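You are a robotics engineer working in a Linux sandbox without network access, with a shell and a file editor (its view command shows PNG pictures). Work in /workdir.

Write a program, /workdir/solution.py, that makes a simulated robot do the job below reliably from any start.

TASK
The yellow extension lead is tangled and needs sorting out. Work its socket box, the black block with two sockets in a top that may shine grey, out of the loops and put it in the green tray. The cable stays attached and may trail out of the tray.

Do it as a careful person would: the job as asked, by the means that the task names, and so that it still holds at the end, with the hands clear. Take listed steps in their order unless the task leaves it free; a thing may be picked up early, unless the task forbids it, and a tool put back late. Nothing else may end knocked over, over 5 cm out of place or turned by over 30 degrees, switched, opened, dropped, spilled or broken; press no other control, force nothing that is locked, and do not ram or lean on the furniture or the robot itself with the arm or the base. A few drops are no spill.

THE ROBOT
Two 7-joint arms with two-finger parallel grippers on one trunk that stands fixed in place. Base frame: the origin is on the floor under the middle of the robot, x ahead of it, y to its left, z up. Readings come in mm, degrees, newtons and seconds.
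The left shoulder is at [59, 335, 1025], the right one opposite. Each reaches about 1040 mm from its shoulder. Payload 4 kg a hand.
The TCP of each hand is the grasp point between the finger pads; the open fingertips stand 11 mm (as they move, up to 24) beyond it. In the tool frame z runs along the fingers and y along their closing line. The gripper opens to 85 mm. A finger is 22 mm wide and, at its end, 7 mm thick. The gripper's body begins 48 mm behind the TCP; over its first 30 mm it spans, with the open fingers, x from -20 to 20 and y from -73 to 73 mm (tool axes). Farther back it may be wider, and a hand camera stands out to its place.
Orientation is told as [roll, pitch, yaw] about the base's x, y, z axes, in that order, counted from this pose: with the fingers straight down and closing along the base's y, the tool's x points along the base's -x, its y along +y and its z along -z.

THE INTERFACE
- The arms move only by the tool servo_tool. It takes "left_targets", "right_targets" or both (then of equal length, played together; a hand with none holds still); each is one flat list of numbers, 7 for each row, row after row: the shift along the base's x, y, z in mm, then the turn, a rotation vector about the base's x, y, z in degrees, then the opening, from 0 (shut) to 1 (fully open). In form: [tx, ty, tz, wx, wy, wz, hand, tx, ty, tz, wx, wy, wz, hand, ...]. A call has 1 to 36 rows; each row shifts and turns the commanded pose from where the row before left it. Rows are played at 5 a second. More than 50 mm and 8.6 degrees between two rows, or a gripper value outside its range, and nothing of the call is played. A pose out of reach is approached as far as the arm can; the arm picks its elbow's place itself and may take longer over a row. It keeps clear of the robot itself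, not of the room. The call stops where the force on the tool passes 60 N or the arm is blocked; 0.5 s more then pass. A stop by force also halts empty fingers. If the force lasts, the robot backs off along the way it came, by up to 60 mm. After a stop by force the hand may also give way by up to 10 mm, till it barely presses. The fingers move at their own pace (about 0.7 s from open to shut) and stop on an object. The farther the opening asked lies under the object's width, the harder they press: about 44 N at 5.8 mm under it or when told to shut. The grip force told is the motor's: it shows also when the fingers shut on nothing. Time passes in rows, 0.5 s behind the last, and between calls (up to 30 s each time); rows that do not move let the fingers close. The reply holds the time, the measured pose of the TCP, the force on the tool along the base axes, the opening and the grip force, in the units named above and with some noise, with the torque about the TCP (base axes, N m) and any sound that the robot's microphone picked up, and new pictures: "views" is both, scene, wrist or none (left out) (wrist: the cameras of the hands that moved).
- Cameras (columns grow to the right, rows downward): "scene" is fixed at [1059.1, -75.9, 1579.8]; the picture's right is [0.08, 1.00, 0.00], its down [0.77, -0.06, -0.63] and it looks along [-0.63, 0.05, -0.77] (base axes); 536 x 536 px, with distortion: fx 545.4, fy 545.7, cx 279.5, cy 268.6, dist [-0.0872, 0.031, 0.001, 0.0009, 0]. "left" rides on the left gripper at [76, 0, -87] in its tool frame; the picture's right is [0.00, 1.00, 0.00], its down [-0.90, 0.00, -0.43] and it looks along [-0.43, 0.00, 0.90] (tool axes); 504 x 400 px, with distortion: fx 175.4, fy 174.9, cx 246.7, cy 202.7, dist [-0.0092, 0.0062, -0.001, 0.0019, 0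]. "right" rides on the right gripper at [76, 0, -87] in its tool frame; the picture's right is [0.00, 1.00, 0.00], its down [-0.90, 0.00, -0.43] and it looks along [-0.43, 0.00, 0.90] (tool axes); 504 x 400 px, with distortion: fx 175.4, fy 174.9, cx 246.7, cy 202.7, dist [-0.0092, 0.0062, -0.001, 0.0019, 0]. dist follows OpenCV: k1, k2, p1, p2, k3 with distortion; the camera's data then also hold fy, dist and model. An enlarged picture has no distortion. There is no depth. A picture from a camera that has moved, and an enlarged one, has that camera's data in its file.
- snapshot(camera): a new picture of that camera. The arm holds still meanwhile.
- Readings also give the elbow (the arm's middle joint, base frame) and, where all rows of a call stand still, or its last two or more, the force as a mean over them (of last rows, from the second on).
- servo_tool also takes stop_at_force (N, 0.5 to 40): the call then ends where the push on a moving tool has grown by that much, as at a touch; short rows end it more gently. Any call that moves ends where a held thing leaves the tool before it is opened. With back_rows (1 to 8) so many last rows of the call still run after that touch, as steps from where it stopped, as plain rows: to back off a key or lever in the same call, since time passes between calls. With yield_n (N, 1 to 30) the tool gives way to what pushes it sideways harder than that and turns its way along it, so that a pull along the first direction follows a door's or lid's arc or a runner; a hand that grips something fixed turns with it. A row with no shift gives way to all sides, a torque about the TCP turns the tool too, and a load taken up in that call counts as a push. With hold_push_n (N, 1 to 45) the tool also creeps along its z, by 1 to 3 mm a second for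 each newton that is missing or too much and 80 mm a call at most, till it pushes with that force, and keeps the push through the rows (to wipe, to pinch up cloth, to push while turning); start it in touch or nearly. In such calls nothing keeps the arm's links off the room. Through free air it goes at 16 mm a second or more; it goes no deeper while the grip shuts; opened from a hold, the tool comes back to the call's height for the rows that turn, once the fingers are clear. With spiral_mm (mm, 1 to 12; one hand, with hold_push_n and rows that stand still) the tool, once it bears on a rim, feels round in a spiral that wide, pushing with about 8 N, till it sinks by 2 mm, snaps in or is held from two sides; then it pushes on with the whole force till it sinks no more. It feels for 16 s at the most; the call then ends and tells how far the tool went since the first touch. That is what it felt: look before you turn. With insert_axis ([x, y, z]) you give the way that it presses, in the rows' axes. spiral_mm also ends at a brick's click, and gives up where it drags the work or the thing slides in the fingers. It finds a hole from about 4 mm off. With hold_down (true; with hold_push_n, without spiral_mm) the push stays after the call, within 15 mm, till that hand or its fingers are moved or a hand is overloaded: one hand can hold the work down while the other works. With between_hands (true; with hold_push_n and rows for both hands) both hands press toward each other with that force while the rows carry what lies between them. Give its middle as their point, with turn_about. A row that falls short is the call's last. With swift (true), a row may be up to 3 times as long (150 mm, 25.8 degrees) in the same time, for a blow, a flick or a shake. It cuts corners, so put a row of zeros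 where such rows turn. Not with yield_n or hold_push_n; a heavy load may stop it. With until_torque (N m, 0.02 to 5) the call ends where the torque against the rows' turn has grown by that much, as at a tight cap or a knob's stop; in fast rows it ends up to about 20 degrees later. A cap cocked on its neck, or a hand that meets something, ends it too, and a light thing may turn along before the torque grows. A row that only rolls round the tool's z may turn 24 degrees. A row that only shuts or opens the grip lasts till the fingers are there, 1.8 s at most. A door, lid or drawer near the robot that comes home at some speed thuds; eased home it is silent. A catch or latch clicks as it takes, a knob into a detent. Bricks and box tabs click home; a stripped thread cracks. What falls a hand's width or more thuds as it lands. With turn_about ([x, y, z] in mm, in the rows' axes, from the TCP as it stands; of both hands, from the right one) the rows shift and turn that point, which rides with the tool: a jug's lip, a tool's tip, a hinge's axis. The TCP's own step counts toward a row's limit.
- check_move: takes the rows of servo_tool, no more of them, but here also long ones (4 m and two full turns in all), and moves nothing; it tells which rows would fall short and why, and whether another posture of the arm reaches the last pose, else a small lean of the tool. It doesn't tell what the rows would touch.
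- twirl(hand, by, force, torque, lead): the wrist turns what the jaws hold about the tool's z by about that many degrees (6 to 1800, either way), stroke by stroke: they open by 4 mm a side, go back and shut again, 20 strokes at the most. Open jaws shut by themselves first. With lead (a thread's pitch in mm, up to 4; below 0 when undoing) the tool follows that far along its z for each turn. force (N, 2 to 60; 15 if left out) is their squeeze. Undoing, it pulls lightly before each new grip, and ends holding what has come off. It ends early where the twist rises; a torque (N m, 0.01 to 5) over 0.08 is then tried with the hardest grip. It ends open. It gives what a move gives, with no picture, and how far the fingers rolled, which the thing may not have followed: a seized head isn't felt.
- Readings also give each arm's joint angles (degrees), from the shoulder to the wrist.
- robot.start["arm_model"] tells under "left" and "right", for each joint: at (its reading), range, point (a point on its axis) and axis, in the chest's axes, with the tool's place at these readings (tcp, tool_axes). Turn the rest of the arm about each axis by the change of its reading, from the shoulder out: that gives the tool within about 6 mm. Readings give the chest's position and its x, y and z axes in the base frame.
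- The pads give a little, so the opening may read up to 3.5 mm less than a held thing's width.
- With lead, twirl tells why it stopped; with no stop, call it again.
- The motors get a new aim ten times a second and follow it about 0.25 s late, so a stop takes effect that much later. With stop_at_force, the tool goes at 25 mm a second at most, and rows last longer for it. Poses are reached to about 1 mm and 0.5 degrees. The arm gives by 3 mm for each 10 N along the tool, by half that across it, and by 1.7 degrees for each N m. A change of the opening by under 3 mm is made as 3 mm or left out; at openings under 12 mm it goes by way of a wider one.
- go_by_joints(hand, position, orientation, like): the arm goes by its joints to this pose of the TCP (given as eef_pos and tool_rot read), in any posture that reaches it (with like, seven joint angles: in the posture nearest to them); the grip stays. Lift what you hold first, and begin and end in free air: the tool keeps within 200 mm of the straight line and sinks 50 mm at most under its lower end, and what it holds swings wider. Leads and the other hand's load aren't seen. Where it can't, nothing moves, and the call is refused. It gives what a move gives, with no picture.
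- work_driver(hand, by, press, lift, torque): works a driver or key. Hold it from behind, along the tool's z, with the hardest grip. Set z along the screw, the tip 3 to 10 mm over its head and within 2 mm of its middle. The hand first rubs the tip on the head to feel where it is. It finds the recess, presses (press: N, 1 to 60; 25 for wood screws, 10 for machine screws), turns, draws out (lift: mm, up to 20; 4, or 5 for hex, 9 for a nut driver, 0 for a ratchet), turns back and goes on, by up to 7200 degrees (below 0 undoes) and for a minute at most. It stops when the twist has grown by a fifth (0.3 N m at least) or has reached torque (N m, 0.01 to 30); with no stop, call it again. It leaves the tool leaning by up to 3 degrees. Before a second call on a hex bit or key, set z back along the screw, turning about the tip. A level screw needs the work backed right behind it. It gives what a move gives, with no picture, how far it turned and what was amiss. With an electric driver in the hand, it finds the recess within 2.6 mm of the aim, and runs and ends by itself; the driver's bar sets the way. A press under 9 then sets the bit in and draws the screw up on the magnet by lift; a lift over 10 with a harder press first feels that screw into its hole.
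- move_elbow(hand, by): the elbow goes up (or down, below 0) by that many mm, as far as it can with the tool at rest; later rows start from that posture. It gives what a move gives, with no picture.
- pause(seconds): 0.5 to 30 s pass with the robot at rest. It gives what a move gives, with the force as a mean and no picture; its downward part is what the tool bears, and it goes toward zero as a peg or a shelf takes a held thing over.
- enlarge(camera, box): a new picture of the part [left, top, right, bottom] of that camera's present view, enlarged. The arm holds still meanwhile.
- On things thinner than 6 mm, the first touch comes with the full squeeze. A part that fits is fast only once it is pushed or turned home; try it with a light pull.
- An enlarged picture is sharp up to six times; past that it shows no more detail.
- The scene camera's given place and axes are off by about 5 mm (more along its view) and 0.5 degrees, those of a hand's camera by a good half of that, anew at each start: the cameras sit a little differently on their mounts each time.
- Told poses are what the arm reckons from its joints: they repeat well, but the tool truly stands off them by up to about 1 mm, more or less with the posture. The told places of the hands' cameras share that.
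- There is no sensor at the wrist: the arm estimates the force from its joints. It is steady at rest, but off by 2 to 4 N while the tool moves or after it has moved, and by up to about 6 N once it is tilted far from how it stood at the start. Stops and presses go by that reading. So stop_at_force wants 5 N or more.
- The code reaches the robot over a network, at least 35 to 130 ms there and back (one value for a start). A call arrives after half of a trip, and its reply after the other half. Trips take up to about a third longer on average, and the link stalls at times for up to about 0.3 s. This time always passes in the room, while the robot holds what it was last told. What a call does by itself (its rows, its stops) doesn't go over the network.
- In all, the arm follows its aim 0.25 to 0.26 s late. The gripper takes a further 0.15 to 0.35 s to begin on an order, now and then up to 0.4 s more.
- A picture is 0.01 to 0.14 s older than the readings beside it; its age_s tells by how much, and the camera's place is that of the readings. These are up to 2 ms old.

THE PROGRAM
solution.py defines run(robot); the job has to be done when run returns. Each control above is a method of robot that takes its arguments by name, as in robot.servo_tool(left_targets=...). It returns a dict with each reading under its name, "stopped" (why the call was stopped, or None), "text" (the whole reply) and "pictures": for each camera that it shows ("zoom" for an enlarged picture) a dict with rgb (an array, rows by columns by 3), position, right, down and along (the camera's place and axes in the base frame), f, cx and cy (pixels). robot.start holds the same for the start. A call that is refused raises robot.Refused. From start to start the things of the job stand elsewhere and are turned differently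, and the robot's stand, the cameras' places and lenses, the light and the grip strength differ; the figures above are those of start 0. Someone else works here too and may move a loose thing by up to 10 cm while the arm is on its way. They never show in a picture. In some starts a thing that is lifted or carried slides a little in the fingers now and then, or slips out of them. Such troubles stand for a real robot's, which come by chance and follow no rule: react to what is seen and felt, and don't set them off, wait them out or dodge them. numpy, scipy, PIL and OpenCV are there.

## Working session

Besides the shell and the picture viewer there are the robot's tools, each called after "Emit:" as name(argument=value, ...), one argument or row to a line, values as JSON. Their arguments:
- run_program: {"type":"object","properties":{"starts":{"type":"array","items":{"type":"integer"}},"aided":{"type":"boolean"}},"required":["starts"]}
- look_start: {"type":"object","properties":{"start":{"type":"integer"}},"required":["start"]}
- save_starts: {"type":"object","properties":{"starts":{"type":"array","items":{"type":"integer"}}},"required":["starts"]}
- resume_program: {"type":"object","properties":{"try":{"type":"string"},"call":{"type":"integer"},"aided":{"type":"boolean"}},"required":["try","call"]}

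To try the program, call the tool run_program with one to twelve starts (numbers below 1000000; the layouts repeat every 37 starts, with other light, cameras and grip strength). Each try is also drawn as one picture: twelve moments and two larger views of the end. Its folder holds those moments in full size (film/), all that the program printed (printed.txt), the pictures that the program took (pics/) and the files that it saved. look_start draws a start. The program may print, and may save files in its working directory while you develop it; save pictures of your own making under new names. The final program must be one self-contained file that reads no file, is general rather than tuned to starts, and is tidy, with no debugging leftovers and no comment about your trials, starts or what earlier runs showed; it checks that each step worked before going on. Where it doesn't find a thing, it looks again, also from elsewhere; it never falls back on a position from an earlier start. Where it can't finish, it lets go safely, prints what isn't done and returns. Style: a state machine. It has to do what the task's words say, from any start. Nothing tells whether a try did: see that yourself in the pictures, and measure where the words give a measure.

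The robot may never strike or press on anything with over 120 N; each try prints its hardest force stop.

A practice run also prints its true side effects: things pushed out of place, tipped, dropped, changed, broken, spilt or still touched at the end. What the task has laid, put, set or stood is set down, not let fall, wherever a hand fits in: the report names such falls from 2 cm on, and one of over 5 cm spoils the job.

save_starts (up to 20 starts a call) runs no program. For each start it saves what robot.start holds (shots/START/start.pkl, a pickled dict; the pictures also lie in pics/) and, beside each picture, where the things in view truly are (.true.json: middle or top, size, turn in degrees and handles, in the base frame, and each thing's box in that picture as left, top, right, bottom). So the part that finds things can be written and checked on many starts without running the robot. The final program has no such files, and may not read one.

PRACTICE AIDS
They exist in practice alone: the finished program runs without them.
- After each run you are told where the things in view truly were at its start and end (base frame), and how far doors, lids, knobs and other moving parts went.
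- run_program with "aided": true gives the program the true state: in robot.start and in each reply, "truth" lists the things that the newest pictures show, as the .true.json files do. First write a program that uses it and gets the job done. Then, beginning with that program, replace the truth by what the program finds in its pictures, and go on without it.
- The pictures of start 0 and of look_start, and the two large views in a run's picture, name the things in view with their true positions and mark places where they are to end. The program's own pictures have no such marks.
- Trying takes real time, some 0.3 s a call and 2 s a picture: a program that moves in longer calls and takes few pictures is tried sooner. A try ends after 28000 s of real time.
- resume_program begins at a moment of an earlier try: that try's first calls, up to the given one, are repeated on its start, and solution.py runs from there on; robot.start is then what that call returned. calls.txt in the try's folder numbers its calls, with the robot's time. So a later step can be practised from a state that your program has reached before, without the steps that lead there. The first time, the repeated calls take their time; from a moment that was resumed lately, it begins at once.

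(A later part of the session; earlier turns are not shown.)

View /workdir/pics/sc0.png

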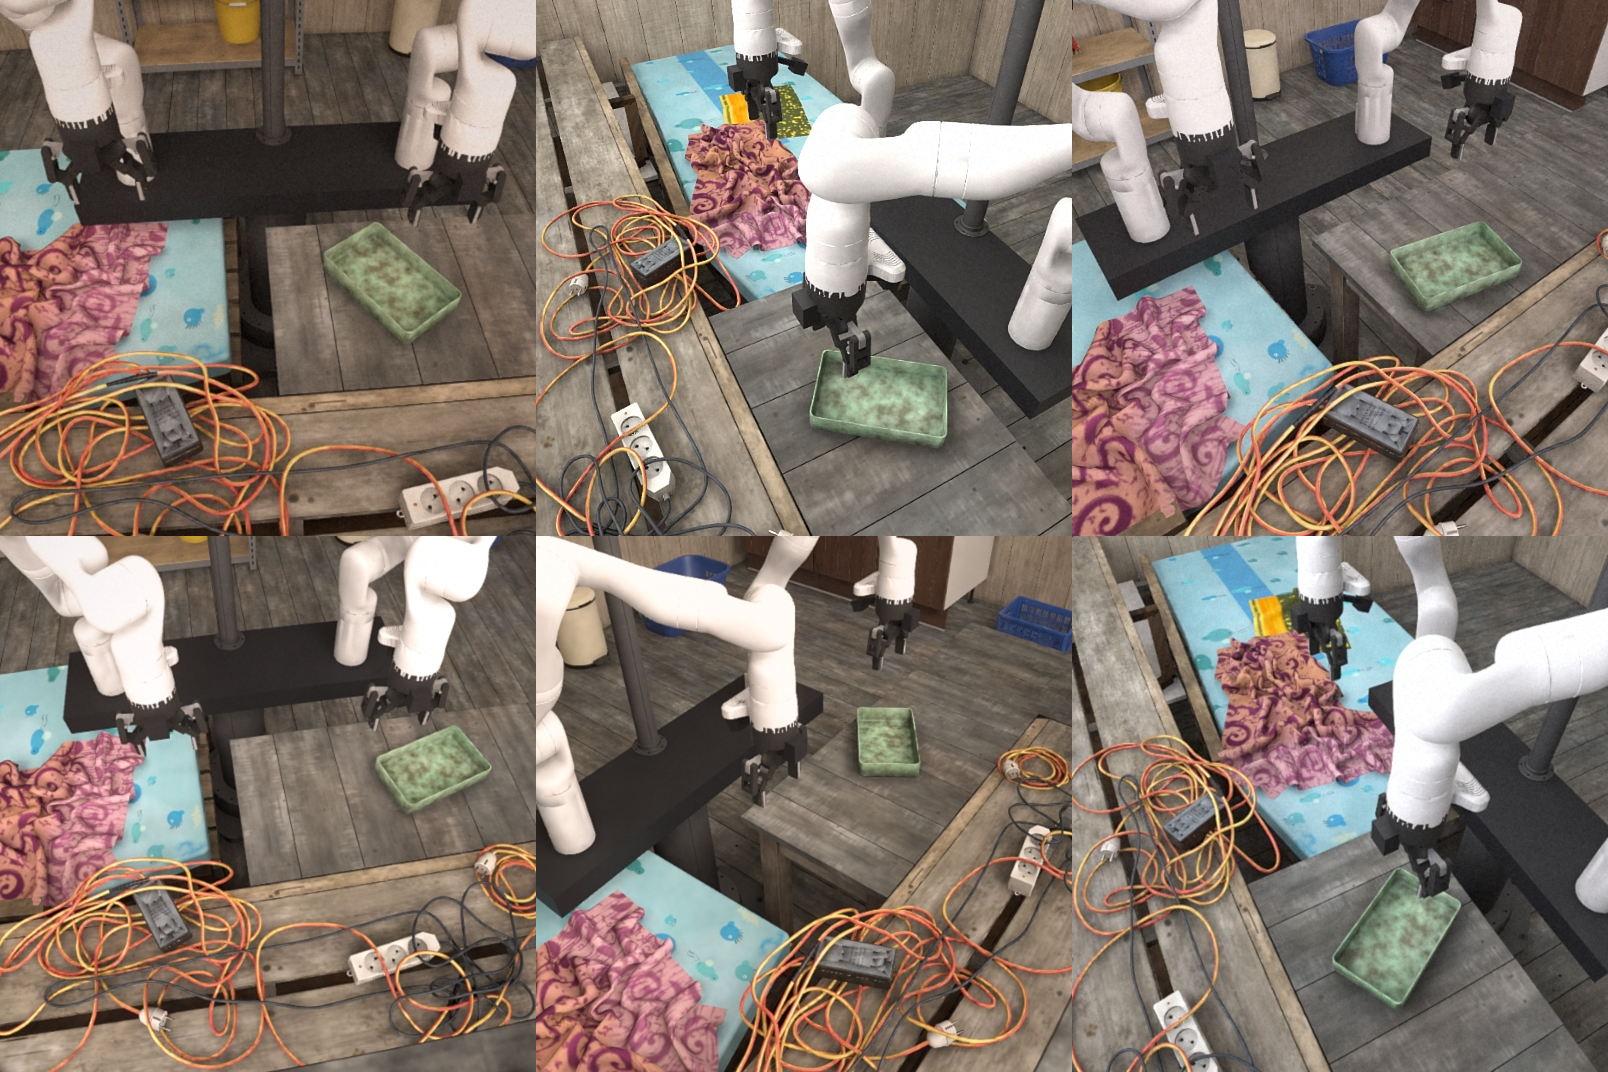

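View /workdir/pics/sc6.png

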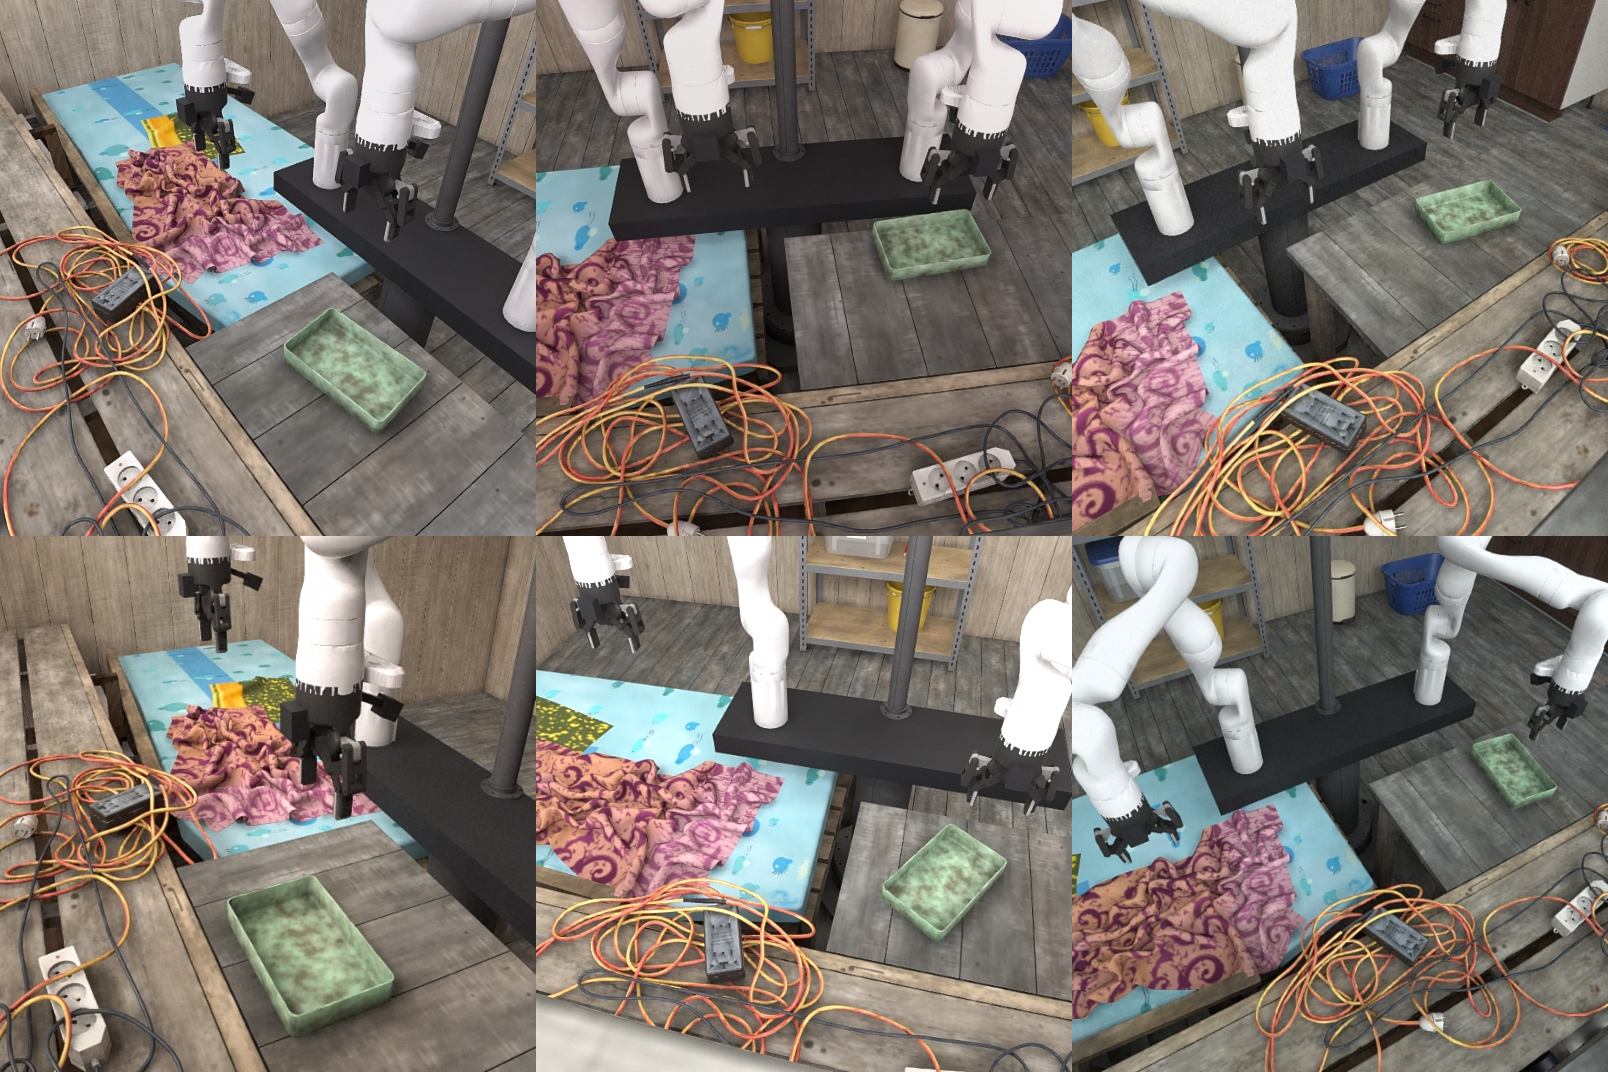

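View /workdir/pics/sc12.png

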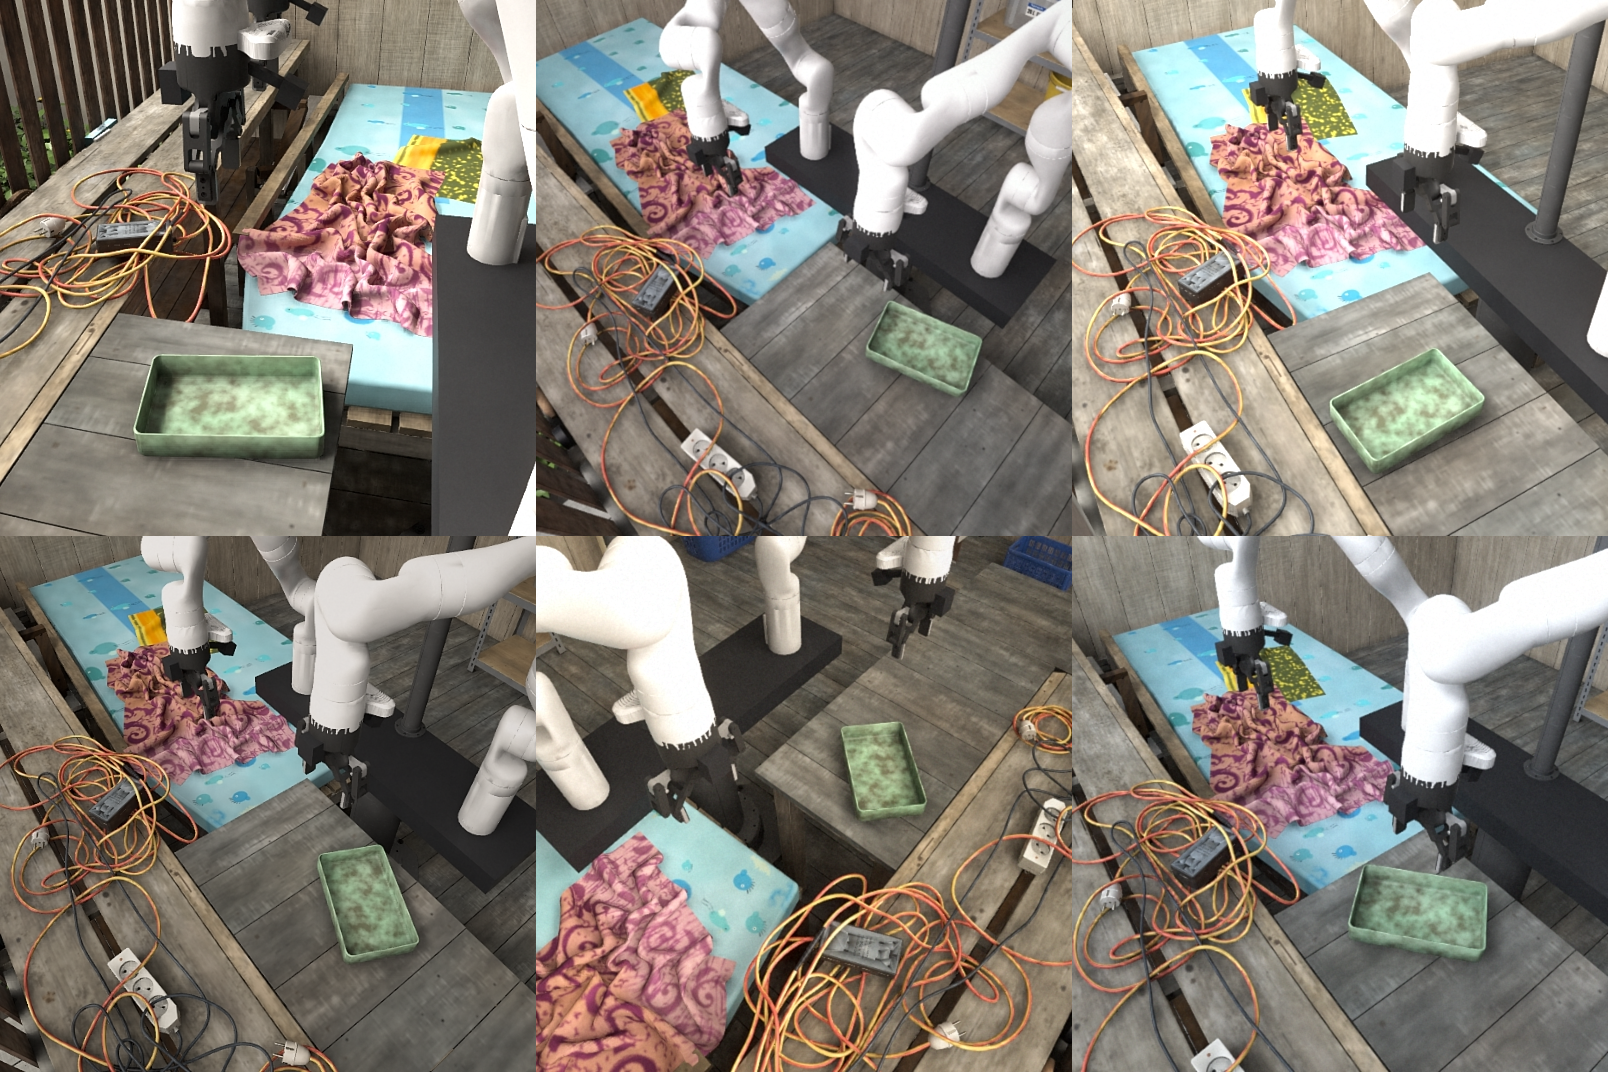

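```bash
cd /workdir; cat > solution.py <<'E'
import numpy as np, pickle
from scipy.spatial.transform import Rotation as Rot

def run(robot):
    last = robot.start
    def move(hand, pos, rpy, grip=1.0, step=45, **kw):
        nonlocal last
        p0=np.array(last[hand+'_eef_pos']); R0=Rot.from_euler('xyz',last[hand+'_tool_rot'],degrees=True)
        w=(Rot.from_euler('xyz',rpy,degrees=True)*R0.inv()).as_rotvec(degrees=True)
        d=np.array(pos)-p0
        n=int(max(np.linalg.norm(d)/step,np.linalg.norm(w)/8))+1
        last=robot.servo_tool(**{hand+'_targets':[float(x) for x in list(d/n)+list(w/n)+[grip]]*n},**kw)
        print(last['text'])
        return last
    T={t['name']:t for t in last['truth']}
    print(T)
    c=np.array(T['black socket box']['centre'])
    r=move('right',c+[-30,-12,200],[0,0,23],views='both')
    print(r.keys())
    robot.enlarge(camera='right',box=[150,100,350,300])
    r=move('right',c+[0,0,100],[0,0,23],views='wrist')
    robot.enlarge(camera='right',box=[150,80,350,280])
    r=move('right',c+[-60,-25,80],[0,0,23],views='wrist')
    robot.enlarge(camera='right',box=[150,100,350,300])
    r=move('right',c+[-60,-25,80],[0,0,113],views='wrist')
    robot.enlarge(camera='right',box=[130,80,330,280])
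    r=move('right',c+[-60,-25,80],[0,0,23])
    r=move('right',c+[-60,-25,80],[0,0,-60],views='wrist')
    r=robot.enlarge(camera='right',box=[170,80,370,280])
    print({k:v for k,v in r['pictures']['zoom'].items() if k!='rgb'}, r['pictures']['zoom']['rgb'].shape)
E
```

```text
(no output)
```

Emit:
run_program(
  starts=[0],
  aided=true,
)

```text
start 0: the program ran to its end; ended at 12 s after 11 calls; force stops 0; side effects: none; picture: runs/002_start0/film.png
truly, at the start (base frame, mm): black socket box middle [683.0, -224.0, 754.0], turned -157.0 degrees; pale green tray middle [424.0, 194.0, 742.0], turned -148.0 degrees; cream plug of the power strip middle [686.0, 465.0, 743.0], turned -139.0 degrees; long orange lead middle [722.0, -283.0, 730.0]; white power strip middle [841.0, 217.0, 740.0], turned -82.0 degrees; grey and orange lead of the power strip middle [845.0, 282.0, 735.0]
truly, at the end (base frame, mm): black socket box middle [683.0, -224.0, 754.0], turned -157.0 degrees; pale green tray middle [424.0, 194.0, 742.0], turned -148.0 degrees; long orange lead middle [722.0, -283.0, 730.0]; white plug of the long lead middle [880.0, -246.0, 745.0], turned -28.0 degrees; cream plug of the power strip middle [686.0, 465.0, 743.0], turned -139.0 degrees; white power strip middle [841.0, 217.0, 740.0], turned -82.0 degrees; grey and orange lead of the power strip middle [845.0, 282.0, 735.0]
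0.09, 0.04]
left_finger_gap: 85.1
left_finger_force: 0.0
left_joint angles: [-10.3, 25.7, -35.2, 89.3, 15.5, 69.9, 152.4]
left_elbow: [234.9, 368.1, 1404.9]
right_eef_pos: [622.5, -250.1, 834.0]
right_tool_rot: [0.2, 0.0, 49.5]
right_ft_force: [0.8, -0.1, 0.2]
right_ft_torque: [0.03, 0.12, -0.01]
right_finger_gap: 85.1
right_finger_force: 0.0
right_joint angles: [-20.6, 88.9, -108.5, 75.1, 93.6, 108.1, 175.4]
right_elbow: [449.1, -491.0, 1039.0]
right hand out of reach, approached as far as the arm can: row 4 (row 4: joint 7 at its end (1 is at the shoulder); short by 1.0 mm and 3.0 degrees)
right joints allow a turn about the tool's z of: [350.0, 0.0]
chest position: [-0.0, 0.0, 1024.7]
chest axes: [[1.0, 0.0, 0.0], [0.0, 1.0, 0.0], [0.0, 0.0, 1.0]]
clock: 8.7
left_eef_pos: [494.3, 225.5, 989.0]
left_tool_rot: [0.0, 0.0, -0.1]
left_ft_force: [0.5, -0.7, 0.0]
left_ft_torque: [0.03, 0.12, 0.06]
left_finger_gap: 85.1
left_finger_force: 0.0
left_joint angles: [-10.3, 25.7, -35.2, 89.3, 15.5, 69.9, 152.4]
left_elbow: [234.9, 368.1, 1404.9]
right_eef_pos: [622.8, -248.8, 834.1]
right_tool_rot: [-0.4, 0.0, 22.9]
right_ft_force: [0.0, -0.4, 0.4]
right_ft_torque: [0.12, 0.08, -0.06]
right_finger_gap: 85.1
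right_finger_force: 0.1
right_joint angles: [-22.1, 82.2, -97.3, 75.1, 84.6, 99.2, 149.0]
right_elbow: [441.0, -497.9, 1088.0]
right joints allow a turn about the tool's z of: [330.0, -20.0]
chest position: [-0.0, 0.0, 1024.7]
chest axes: [[1.0, 0.0, 0.0], [0.0, 1.0, 0.0], [0.0, 0.0, 1.0]]
clock: 11.4
left_eef_pos: [494.3, 225.4, 989.0]
left_tool_rot: [0.0, 0.0, -0.1]
left_ft_force: [0.5, -0.5, -0.1]
left_ft_torque: [0.02, 0.12, 0.05]
left_finger_gap: 85.1
left_finger_force: 0.1
left_joint angles: [-10.3, 25.7, -35.2, 89.3, 15.5, 69.9, 152.4]
left_elbow: [234.9, 368.1, 1404.9]
right_eef_pos: [622.6, -249.0, 834.1]
right_tool_rot: [0.1, 0.1, -60.0]
right_ft_force: [1.4, 0.1, 0.7]
right_ft_torque: [0.03, 0.27, 0.06]
right_finger_gap: 85.1
right_finger_force: 0.0
right_joint angles: [-22.7, 80.1, -93.8, 75.2, 81.3, 96.0, 66.7]
right_elbow: [437.1, -501.0, 1103.0]
right joints allow a turn about the tool's z of: [250.0, -100.0]
chest position: [-0.0, 0.0, 1024.7]
chest axes: [[1.0, 0.0, 0.0], [0.0, 1.0, 0.0], [0.0, 0.0, 1.0]]
{'position': array([ 584.2, -184.6,  922.1]), 'right': array([0.8658, 0.5005, 0.0037]), 'down': array([ 0.4507, -0.7827,  0.4292]), 'along': array([ 0.2176, -0.3699, -0.9032]), 'f': 344.4, 'cx': 206.6, 'cy': 242.2, 'age_s': 0.053} (396, 504, 3)
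```

```bash
cd /workdir; ls -R runs/002_start0; cat runs/002_start0/calls.txt; cat > mont.py <<'E'
import sys
from PIL import Image, ImageDraw
out=sys.argv[1]; cols=int(sys.argv[2]); w=int(sys.argv[3]); fs=sys.argv[4:]
ims=[Image.open(f).convert('RGB') for f in fs]
ims=[m.resize((w,int(m.height*w/m.width)),Image.LANCZOS) for m in ims]
h=max(m.height for m in ims); rows=(len(ims)+cols-1)//cols
W=Image.new('RGB',(w*cols,h*rows))
for i,m in enumerate(ims):
    ImageDraw.Draw(m).text((3,3),fs[i].replace('runs/','')[-40:],fill=(255,255,0))
    W.paste(m,(i%cols*w,i//cols*h))
W.save(out)
E
python3 mont.py pics/m.png 3 600 runs/002_start0/pics/*zoom*.png runs/002_start0/pics/001_right.png
```

```text
runs/002_start0:
calls.txt
film
film.png
pics
printed.txt
solution.py

runs/002_start0/film:
00_0s.png
01_0s.png
02_2s.png
03_2s.png
04_2s.png
05_2s.png
06_7s.png
07_7s.png
08_7s.png
09_7s.png
10_12s.png
11_12s.png

runs/002_start0/pics:
000_left.json
000_left.png
000_right.json
000_right.png
000_scene.json
000_scene.png
001_right.json
001_right.png
001_scene.json
001_scene.png
002_zoom.json
002_zoom.png
003_right.json
003_right.png
004_zoom.json
004_zoom.png
005_right.json
005_right.png
006_zoom.json
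006_zoom.png
007_right.json
007_right.png
009_zoom.json
009_zoom.png
011_right.json
011_right.png
012_zoom.json
012_zoom.png
1 1.6 s servo_tool
2 1.6 s enlarge
3 2.8 s servo_tool
4 2.9 s enlarge
5 4.6 s servo_tool
6 4.6 s enlarge
7 7.3 s servo_tool
8 7.3 s enlarge
9 8.7 s servo_tool
10 11.4 s servo_tool
11 11.5 s enlarge
```

View /workdir/pics/m.png

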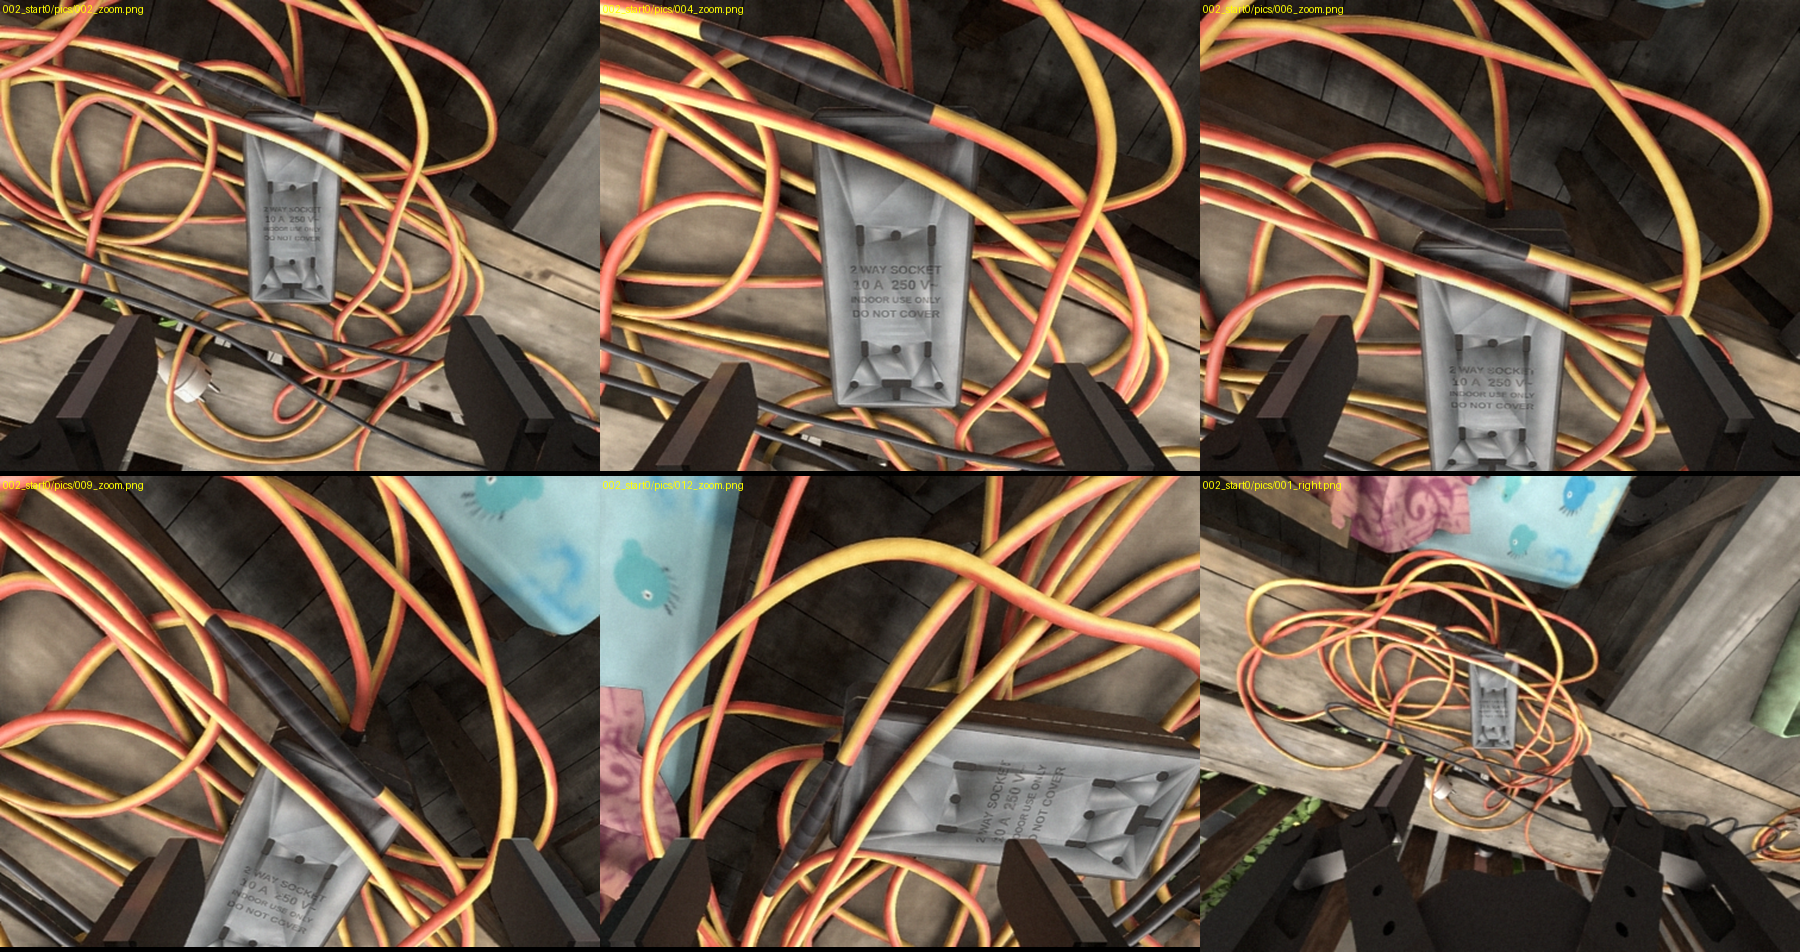

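```bash
cd /workdir; cat > solution.py <<'E'
import numpy as np, pickle, time
from scipy.spatial.transform import Rotation as Rot

def run(robot):
    last = robot.start
    def move(hand, pos, rpy, grip=1.0, step=45, **kw):
        nonlocal last
        p0=np.array(last[hand+'_eef_pos']); R0=Rot.from_euler('xyz',last[hand+'_tool_rot'],degrees=True)
        w=(Rot.from_euler('xyz',rpy,degrees=True)*R0.inv()).as_rotvec(degrees=True)
        d=np.array(pos)-p0
        n=int(max(np.linalg.norm(d)/step,np.linalg.norm(w)/8))+1
        last=robot.servo_tool(**{hand+'_targets':[float(x) for x in list(d/n)+list(w/n)+[grip]]*n},**kw)
        print(last['clock'],last['stopped'],[last[hand+k] for k in ('_eef_pos','_tool_rot','_ft_force','_finger_gap','_finger_force','_joint angles')])
        for l in last['text'].split('\n'):
            if 'reach' in l or 'sound' in l: print(l)
        for t in last.get('truth',[]): print('    ',t['name'],t['centre'],t.get('yaw'),t.get('tilt'))
        return last
    T={t['name']:t for t in last['truth']}
    c=np.array(T['black socket box']['centre'])
    u=np.array([np.cos(np.radians(23)),np.sin(np.radians(23)),0])
    g=c+u*12+[0,0,6]
    move('left',[400,550,1050],[0,0,0])
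    move('right',g+[0,0,80],[0,0,23])
    move('right',g,[0,0,23],step=15,views='both')
    move('right',g,[0,0,23],grip=0)
    move('right',g,[0,0,23],grip=0,views='wrist')
    move('right',g+u*10+[0,0,25],[0,-15,23],grip=0,step=8,views='both')
    move('right',g+u*60+[0,0,50],[0,-20,23],grip=0,step=8,views='both')
    move('right',g+u*60+[0,0,120],[0,-20,23],grip=0,step=10,views='both')
    move('right',g+[0,100,120],[0,-10,60],grip=0,step=15,views='both')
    move('right',g+[-100,250,120],[0,0,45],grip=0,step=15,views='both')
    t=np.array(T['pale green tray']['centre'])
    move('right',t+[0,0,120],[0,0,32],grip=0,step=15,views='both')
    move('right',t+[0,0,10],[0,0,32],grip=0,step=15,views='both')
    move('right',t+[0,0,10],[0,0,32],grip=1,step=15)
    move('right',t+[0,0,10],[0,0,32],grip=1,step=15)
    move('right',t+[0,0,150],[0,0,32],grip=1,step=15,views='both')
E
```

```text
(no output)
```

Emit:
run_program(
  starts=[0],
  aided=true,
)

```text
start 0: the program ran to its end; ended at 31 s after 15 calls; force stops 0; side effects: none; picture: runs/003_start0/film.png
truly, at the start (base frame, mm): black socket box middle [683.0, -224.0, 754.0], turned -157.0 degrees; pale green tray middle [424.0, 194.0, 742.0], turned -148.0 degrees; cream plug of the power strip middle [686.0, 465.0, 743.0], turned -139.0 degrees; long orange lead middle [722.0, -283.0, 730.0]; white power strip middle [841.0, 217.0, 740.0], turned -82.0 degrees; grey and orange lead of the power strip middle [845.0, 282.0, 735.0]
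truly, at the end (base frame, mm): black socket box middle [404.0, 143.0, 769.0], turned -114.0 degrees; pale green tray middle [426.0, 180.0, 742.0], turned -143.0 degrees; cream plug of the power strip middle [686.0, 465.0, 743.0], turned -139.0 degrees; white power strip middle [841.0, 217.0, 740.0], turned -82.0 degrees
 socket box [585.0, 21.0, 874.0] -134.0 178
     pale green tray [424.0, 194.0, 742.0] -148.0 0
     white power strip [841.0, 217.0, 740.0] -82.0 0
     long orange lead [704.0, -255.0, 730.0] None None
     grey and orange lead of the power strip [845.0, 282.0, 734.0] None None
     white plug of the long lead [880.0, -246.0, 745.0] -28.0 90
     cream plug of the power strip [686.0, 465.0, 743.0] -139.0 92
23.8 None [[424.9, 194.5, 862.5], [0.0, 0.1, 32.0], [2.3, -1.8, -1.1], 66.2, 43.7, [33.4, 78.7, -93.7, 52.8, 83.1, 99.7, 124.9]]
     black socket box [414.0, 188.0, 857.0] -148.0 178
     pale green tray [424.0, 194.0, 742.0] -148.0 0
     cream plug of the power strip [686.0, 465.0, 743.0] -139.0 92
     white power strip [841.0, 217.0, 740.0] -82.0 0
     grey and orange lead of the power strip [842.0, 282.0, 734.0] None None
25.9 None [[423.1, 194.4, 760.7], [-0.2, 0.8, 32.2], [-1.2, -4.9, 13.6], 65.9, 42.9, [32.2, 87.0, -90.3, 56.8, 87.1, 92.5, 123.1]]
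     black socket box [414.0, 189.0, 758.0] -148.0 169
     pale green tray [424.0, 194.0, 742.0] -148.0 0
     cream plug of the power strip [686.0, 465.0, 743.0] -139.0 92
     white power strip [841.0, 217.0, 740.0] -82.0 0
     grey and orange lead of the power strip [842.0, 282.0, 734.0] None None
27.2 None [[423.9, 194.5, 744.3], [0.1, -0.6, 31.7], [0.8, 0.4, 2.5], 85.1, 0.7, [31.2, 88.1, -89.3, 59.4, 88.5, 90.0, 121.1]]
     black socket box [408.0, 173.0, 759.0] -123.0 168
     pale green tray [424.0, 193.0, 742.0] -147.0 0
     cream plug of the power strip [686.0, 465.0, 743.0] -139.0 92
     white power strip [841.0, 217.0, 740.0] -82.0 0
     grey and orange lead of the power strip [842.0, 282.0, 734.0] None None
27.9 None [[423.7, 192.6, 750.4], [0.3, -0.1, 31.8], [0.9, 0.4, 0.0], 85.1, 0.2, [31.1, 88.2, -90.8, 59.2, 88.8, 91.3, 121.5]]
     black socket box [408.0, 166.0, 759.0] -121.0 168
     pale green tray [424.0, 192.0, 742.0] -147.0 0
     cream plug of the power strip [686.0, 465.0, 743.0] -139.0 92
     white power strip [841.0, 217.0, 740.0] -82.0 0
     grey and orange lead of the power strip [842.0, 282.0, 734.0] None None
30.5 None [[423.8, 194.1, 893.1], [-0.1, 0.0, 31.9], [-0.1, 0.6, -0.4], 85.1, 0.0, [34.3, 76.5, -94.9, 50.4, 82.5, 102.3, 125.9]]
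     black socket box [403.0, 143.0, 769.0] -114.0 163
     pale green tray [426.0, 180.0, 742.0] -143.0 0
     cream plug of the power strip [686.0, 465.0, 743.0] -139.0 92
     white power strip [841.0, 217.0, 740.0] -82.0 0
```

```bash
cd /workdir; grep -v -e cream -e "white power" runs/003_start0/printed.txt; python3 mont.py pics/m.png 4 480 runs/003_start0/pics/*scene.png;python3 mont.py pics/m2.png 4 480 runs/003_start0/pics/*right.png
```

```text
3.1 None [[400.6, 549.7, 1050.3], [0.0, 0.0, -0.1], [0.2, -1.3, -0.5], 85.1, 0.1, [-81.1, 37.6, -86.0, 88.3, 37.6, 88.9, 175.4]]
     black socket box [683.0, -224.0, 754.0] -157.0 178
     pale green tray [424.0, 194.0, 742.0] -148.0 0
     long orange lead [722.0, -283.0, 730.0] None None
5.0 None [[694.0, -218.8, 839.7], [0.1, 0.3, 23.1], [1.3, 1.2, 1.3], 85.1, 0.1, [-9.7, 69.1, -63.2, 52.4, 57.0, 83.6, 167.3]]
     black socket box [683.0, -224.0, 754.0] -157.0 178
     pale green tray [424.0, 194.0, 742.0] -148.0 0
     long orange lead [722.0, -283.0, 730.0] None None
     white plug of the long lead [880.0, -246.0, 745.0] -28.0 90
     roll of black tape [1055.0, -86.0, 705.0] -90.0 0
     piece of coconut husk [1055.0, -381.0, 704.0] -90.0 0
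6.8 None [[694.1, -219.9, 760.7], [-0.2, -0.3, 23.1], [0.6, 0.3, 1.2], 85.1, 0.1, [-10.7, 74.6, -61.2, 57.1, 60.9, 75.5, 164.3]]
     black socket box [683.0, -224.0, 754.0] -157.0 178
     pale green tray [424.0, 194.0, 742.0] -148.0 0
     long orange lead [722.0, -283.0, 730.0] None None
     white plug of the long lead [880.0, -246.0, 745.0] -28.0 90
     piece of coconut husk [1055.0, -381.0, 704.0] -90.0 0
8.1 None [[694.2, -219.4, 759.9], [0.0, 0.2, 23.0], [0.7, -1.2, 1.0], 66.2, 43.9, [-10.3, 74.9, -61.1, 56.1, 60.5, 76.2, 164.8]]
     black socket box [683.0, -224.0, 754.0] -157.0 178
     pale green tray [424.0, 194.0, 742.0] -148.0 0
     long orange lead [722.0, -283.0, 730.0] None None
     white plug of the long lead [880.0, -246.0, 745.0] -28.0 90
     piece of coconut husk [1055.0, -381.0, 704.0] -90.0 0
8.8 None [[694.3, -219.4, 759.9], [0.0, 0.2, 23.0], [0.6, -1.2, 1.2], 66.2, 43.5, [-10.3, 74.9, -61.1, 56.1, 60.5, 76.2, 164.8]]
     black socket box [683.0, -224.0, 754.0] -157.0 178
     pale green tray [424.0, 194.0, 742.0] -148.0 0
     long orange lead [722.0, -283.0, 730.0] None None
     white plug of the long lead [880.0, -246.0, 745.0] -28.0 90
     piece of coconut husk [1055.0, -381.0, 704.0] -90.0 0
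10.2 None [[701.9, -214.6, 785.3], [0.1, -15.5, 22.9], [0.6, 0.1, -1.2], 66.2, 43.1, [-19.2, 68.3, -61.8, 76.6, 68.0, 55.9, 152.8]]
     black socket box [692.0, -218.0, 776.0] -157.0 163
     pale green tray [424.0, 194.0, 742.0] -148.0 0
     long orange lead [723.0, -282.0, 731.0] None None
     white plug of the long lead [880.0, -246.0, 745.0] -28.0 90
     piece of coconut husk [1055.0, -381.0, 704.0] -90.0 0
12.3 None [[749.7, -196.1, 809.5], [-0.1, -19.8, 22.8], [-0.3, -0.1, -1.2], 66.2, 43.3, [-16.0, 68.9, -62.4, 68.6, 67.5, 55.9, 156.3]]
     black socket box [741.0, -200.0, 800.0] -157.0 159
     pale green tray [424.0, 194.0, 742.0] -148.0 0
     long orange lead [720.0, -281.0, 727.0] None None
     white plug of the long lead [880.0, -246.0, 745.0] -28.0 90
     piece of coconut husk [1055.0, -381.0, 704.0] -90.0 0
14.5 None [[749.5, -196.7, 880.4], [0.4, -20.2, 23.1], [0.3, 0.4, -1.1], 66.2, 43.7, [-16.8, 64.6, -66.9, 65.4, 63.5, 62.4, 160.2]]
     black socket box [740.0, -200.0, 870.0] -157.0 158
     pale green tray [424.0, 194.0, 742.0] -148.0 0
     long orange lead [720.0, -280.0, 730.0] None None
     white plug of the long lead [880.0, -246.0, 745.0] -28.0 90
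     piece of coconut husk [1055.0, -381.0, 704.0] -90.0 0
16.4 None [[716.5, -151.4, 880.2], [-1.0, -14.2, 44.7], [1.3, -0.5, -1.0], 66.2, 43.6, [-11.9, 82.9, -105.3, 60.8, 93.5, 92.7, 175.3]]
right hand out of reach, approached as far as the arm can: row 5 (row 5: joint 7 at its end (1 is at the shoulder); short by 13.0 mm and 5.0 degrees)
     black socket box [709.0, -159.0, 871.0] -135.0 164
     pale green tray [424.0, 194.0, 742.0] -148.0 0
     long orange lead [720.0, -279.0, 729.0] None None
     white plug of the long lead [880.0, -246.0, 745.0] -28.0 90
     roll of black tape [1055.0, -86.0, 705.0] -90.0 0
     piece of coconut husk [1055.0, -381.0, 704.0] -90.0 0
20.0 None [[593.6, 29.4, 879.4], [0.2, -0.1, 45.3], [1.2, -1.1, -0.7], 66.2, 43.7, [13.5, 79.7, -99.8, 50.0, 88.1, 103.9, 160.6]]
     black socket box [585.0, 21.0, 874.0] -134.0 178
     pale green tray [424.0, 194.0, 742.0] -148.0 0
     long orange lead [704.0, -255.0, 730.0] None None
     grey and orange lead of the power strip [845.0, 282.0, 734.0] None None
     white plug of the long lead [880.0, -246.0, 745.0] -28.0 90
23.8 None [[424.9, 194.5, 862.5], [0.0, 0.1, 32.0], [2.3, -1.8, -1.1], 66.2, 43.7, [33.4, 78.7, -93.7, 52.8, 83.1, 99.7, 124.9]]
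     black socket box [414.0, 188.0, 857.0] -148.0 178
     pale green tray [424.0, 194.0, 742.0] -148.0 0
     grey and orange lead of the power strip [842.0, 282.0, 734.0] None None
25.9 None [[423.1, 194.4, 760.7], [-0.2, 0.8, 32.2], [-1.2, -4.9, 13.6], 65.9, 42.9, [32.2, 87.0, -90.3, 56.8, 87.1, 92.5, 123.1]]
     black socket box [414.0, 189.0, 758.0] -148.0 169
     pale green tray [424.0, 194.0, 742.0] -148.0 0
     grey and orange lead of the power strip [842.0, 282.0, 734.0] None None
27.2 None [[423.9, 194.5, 744.3], [0.1, -0.6, 31.7], [0.8, 0.4, 2.5], 85.1, 0.7, [31.2, 88.1, -89.3, 59.4, 88.5, 90.0, 121.1]]
     black socket box [408.0, 173.0, 759.0] -123.0 168
     pale green tray [424.0, 193.0, 742.0] -147.0 0
     grey and orange lead of the power strip [842.0, 282.0, 734.0] None None
27.9 None [[423.7, 192.6, 750.4], [0.3, -0.1, 31.8], [0.9, 0.4, 0.0], 85.1, 0.2, [31.1, 88.2, -90.8, 59.2, 88.8, 91.3, 121.5]]
     black socket box [408.0, 166.0, 759.0] -121.0 168
     pale green tray [424.0, 192.0, 742.0] -147.0 0
     grey and orange lead of the power strip [842.0, 282.0, 734.0] None None
30.5 None [[423.8, 194.1, 893.1], [-0.1, 0.0, 31.9], [-0.1, 0.6, -0.4], 85.1, 0.0, [34.3, 76.5, -94.9, 50.4, 82.5, 102.3, 125.9]]
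     black socket box [403.0, 143.0, 769.0] -114.0 163
     pale green tray [426.0, 180.0, 742.0] -143.0 0
```

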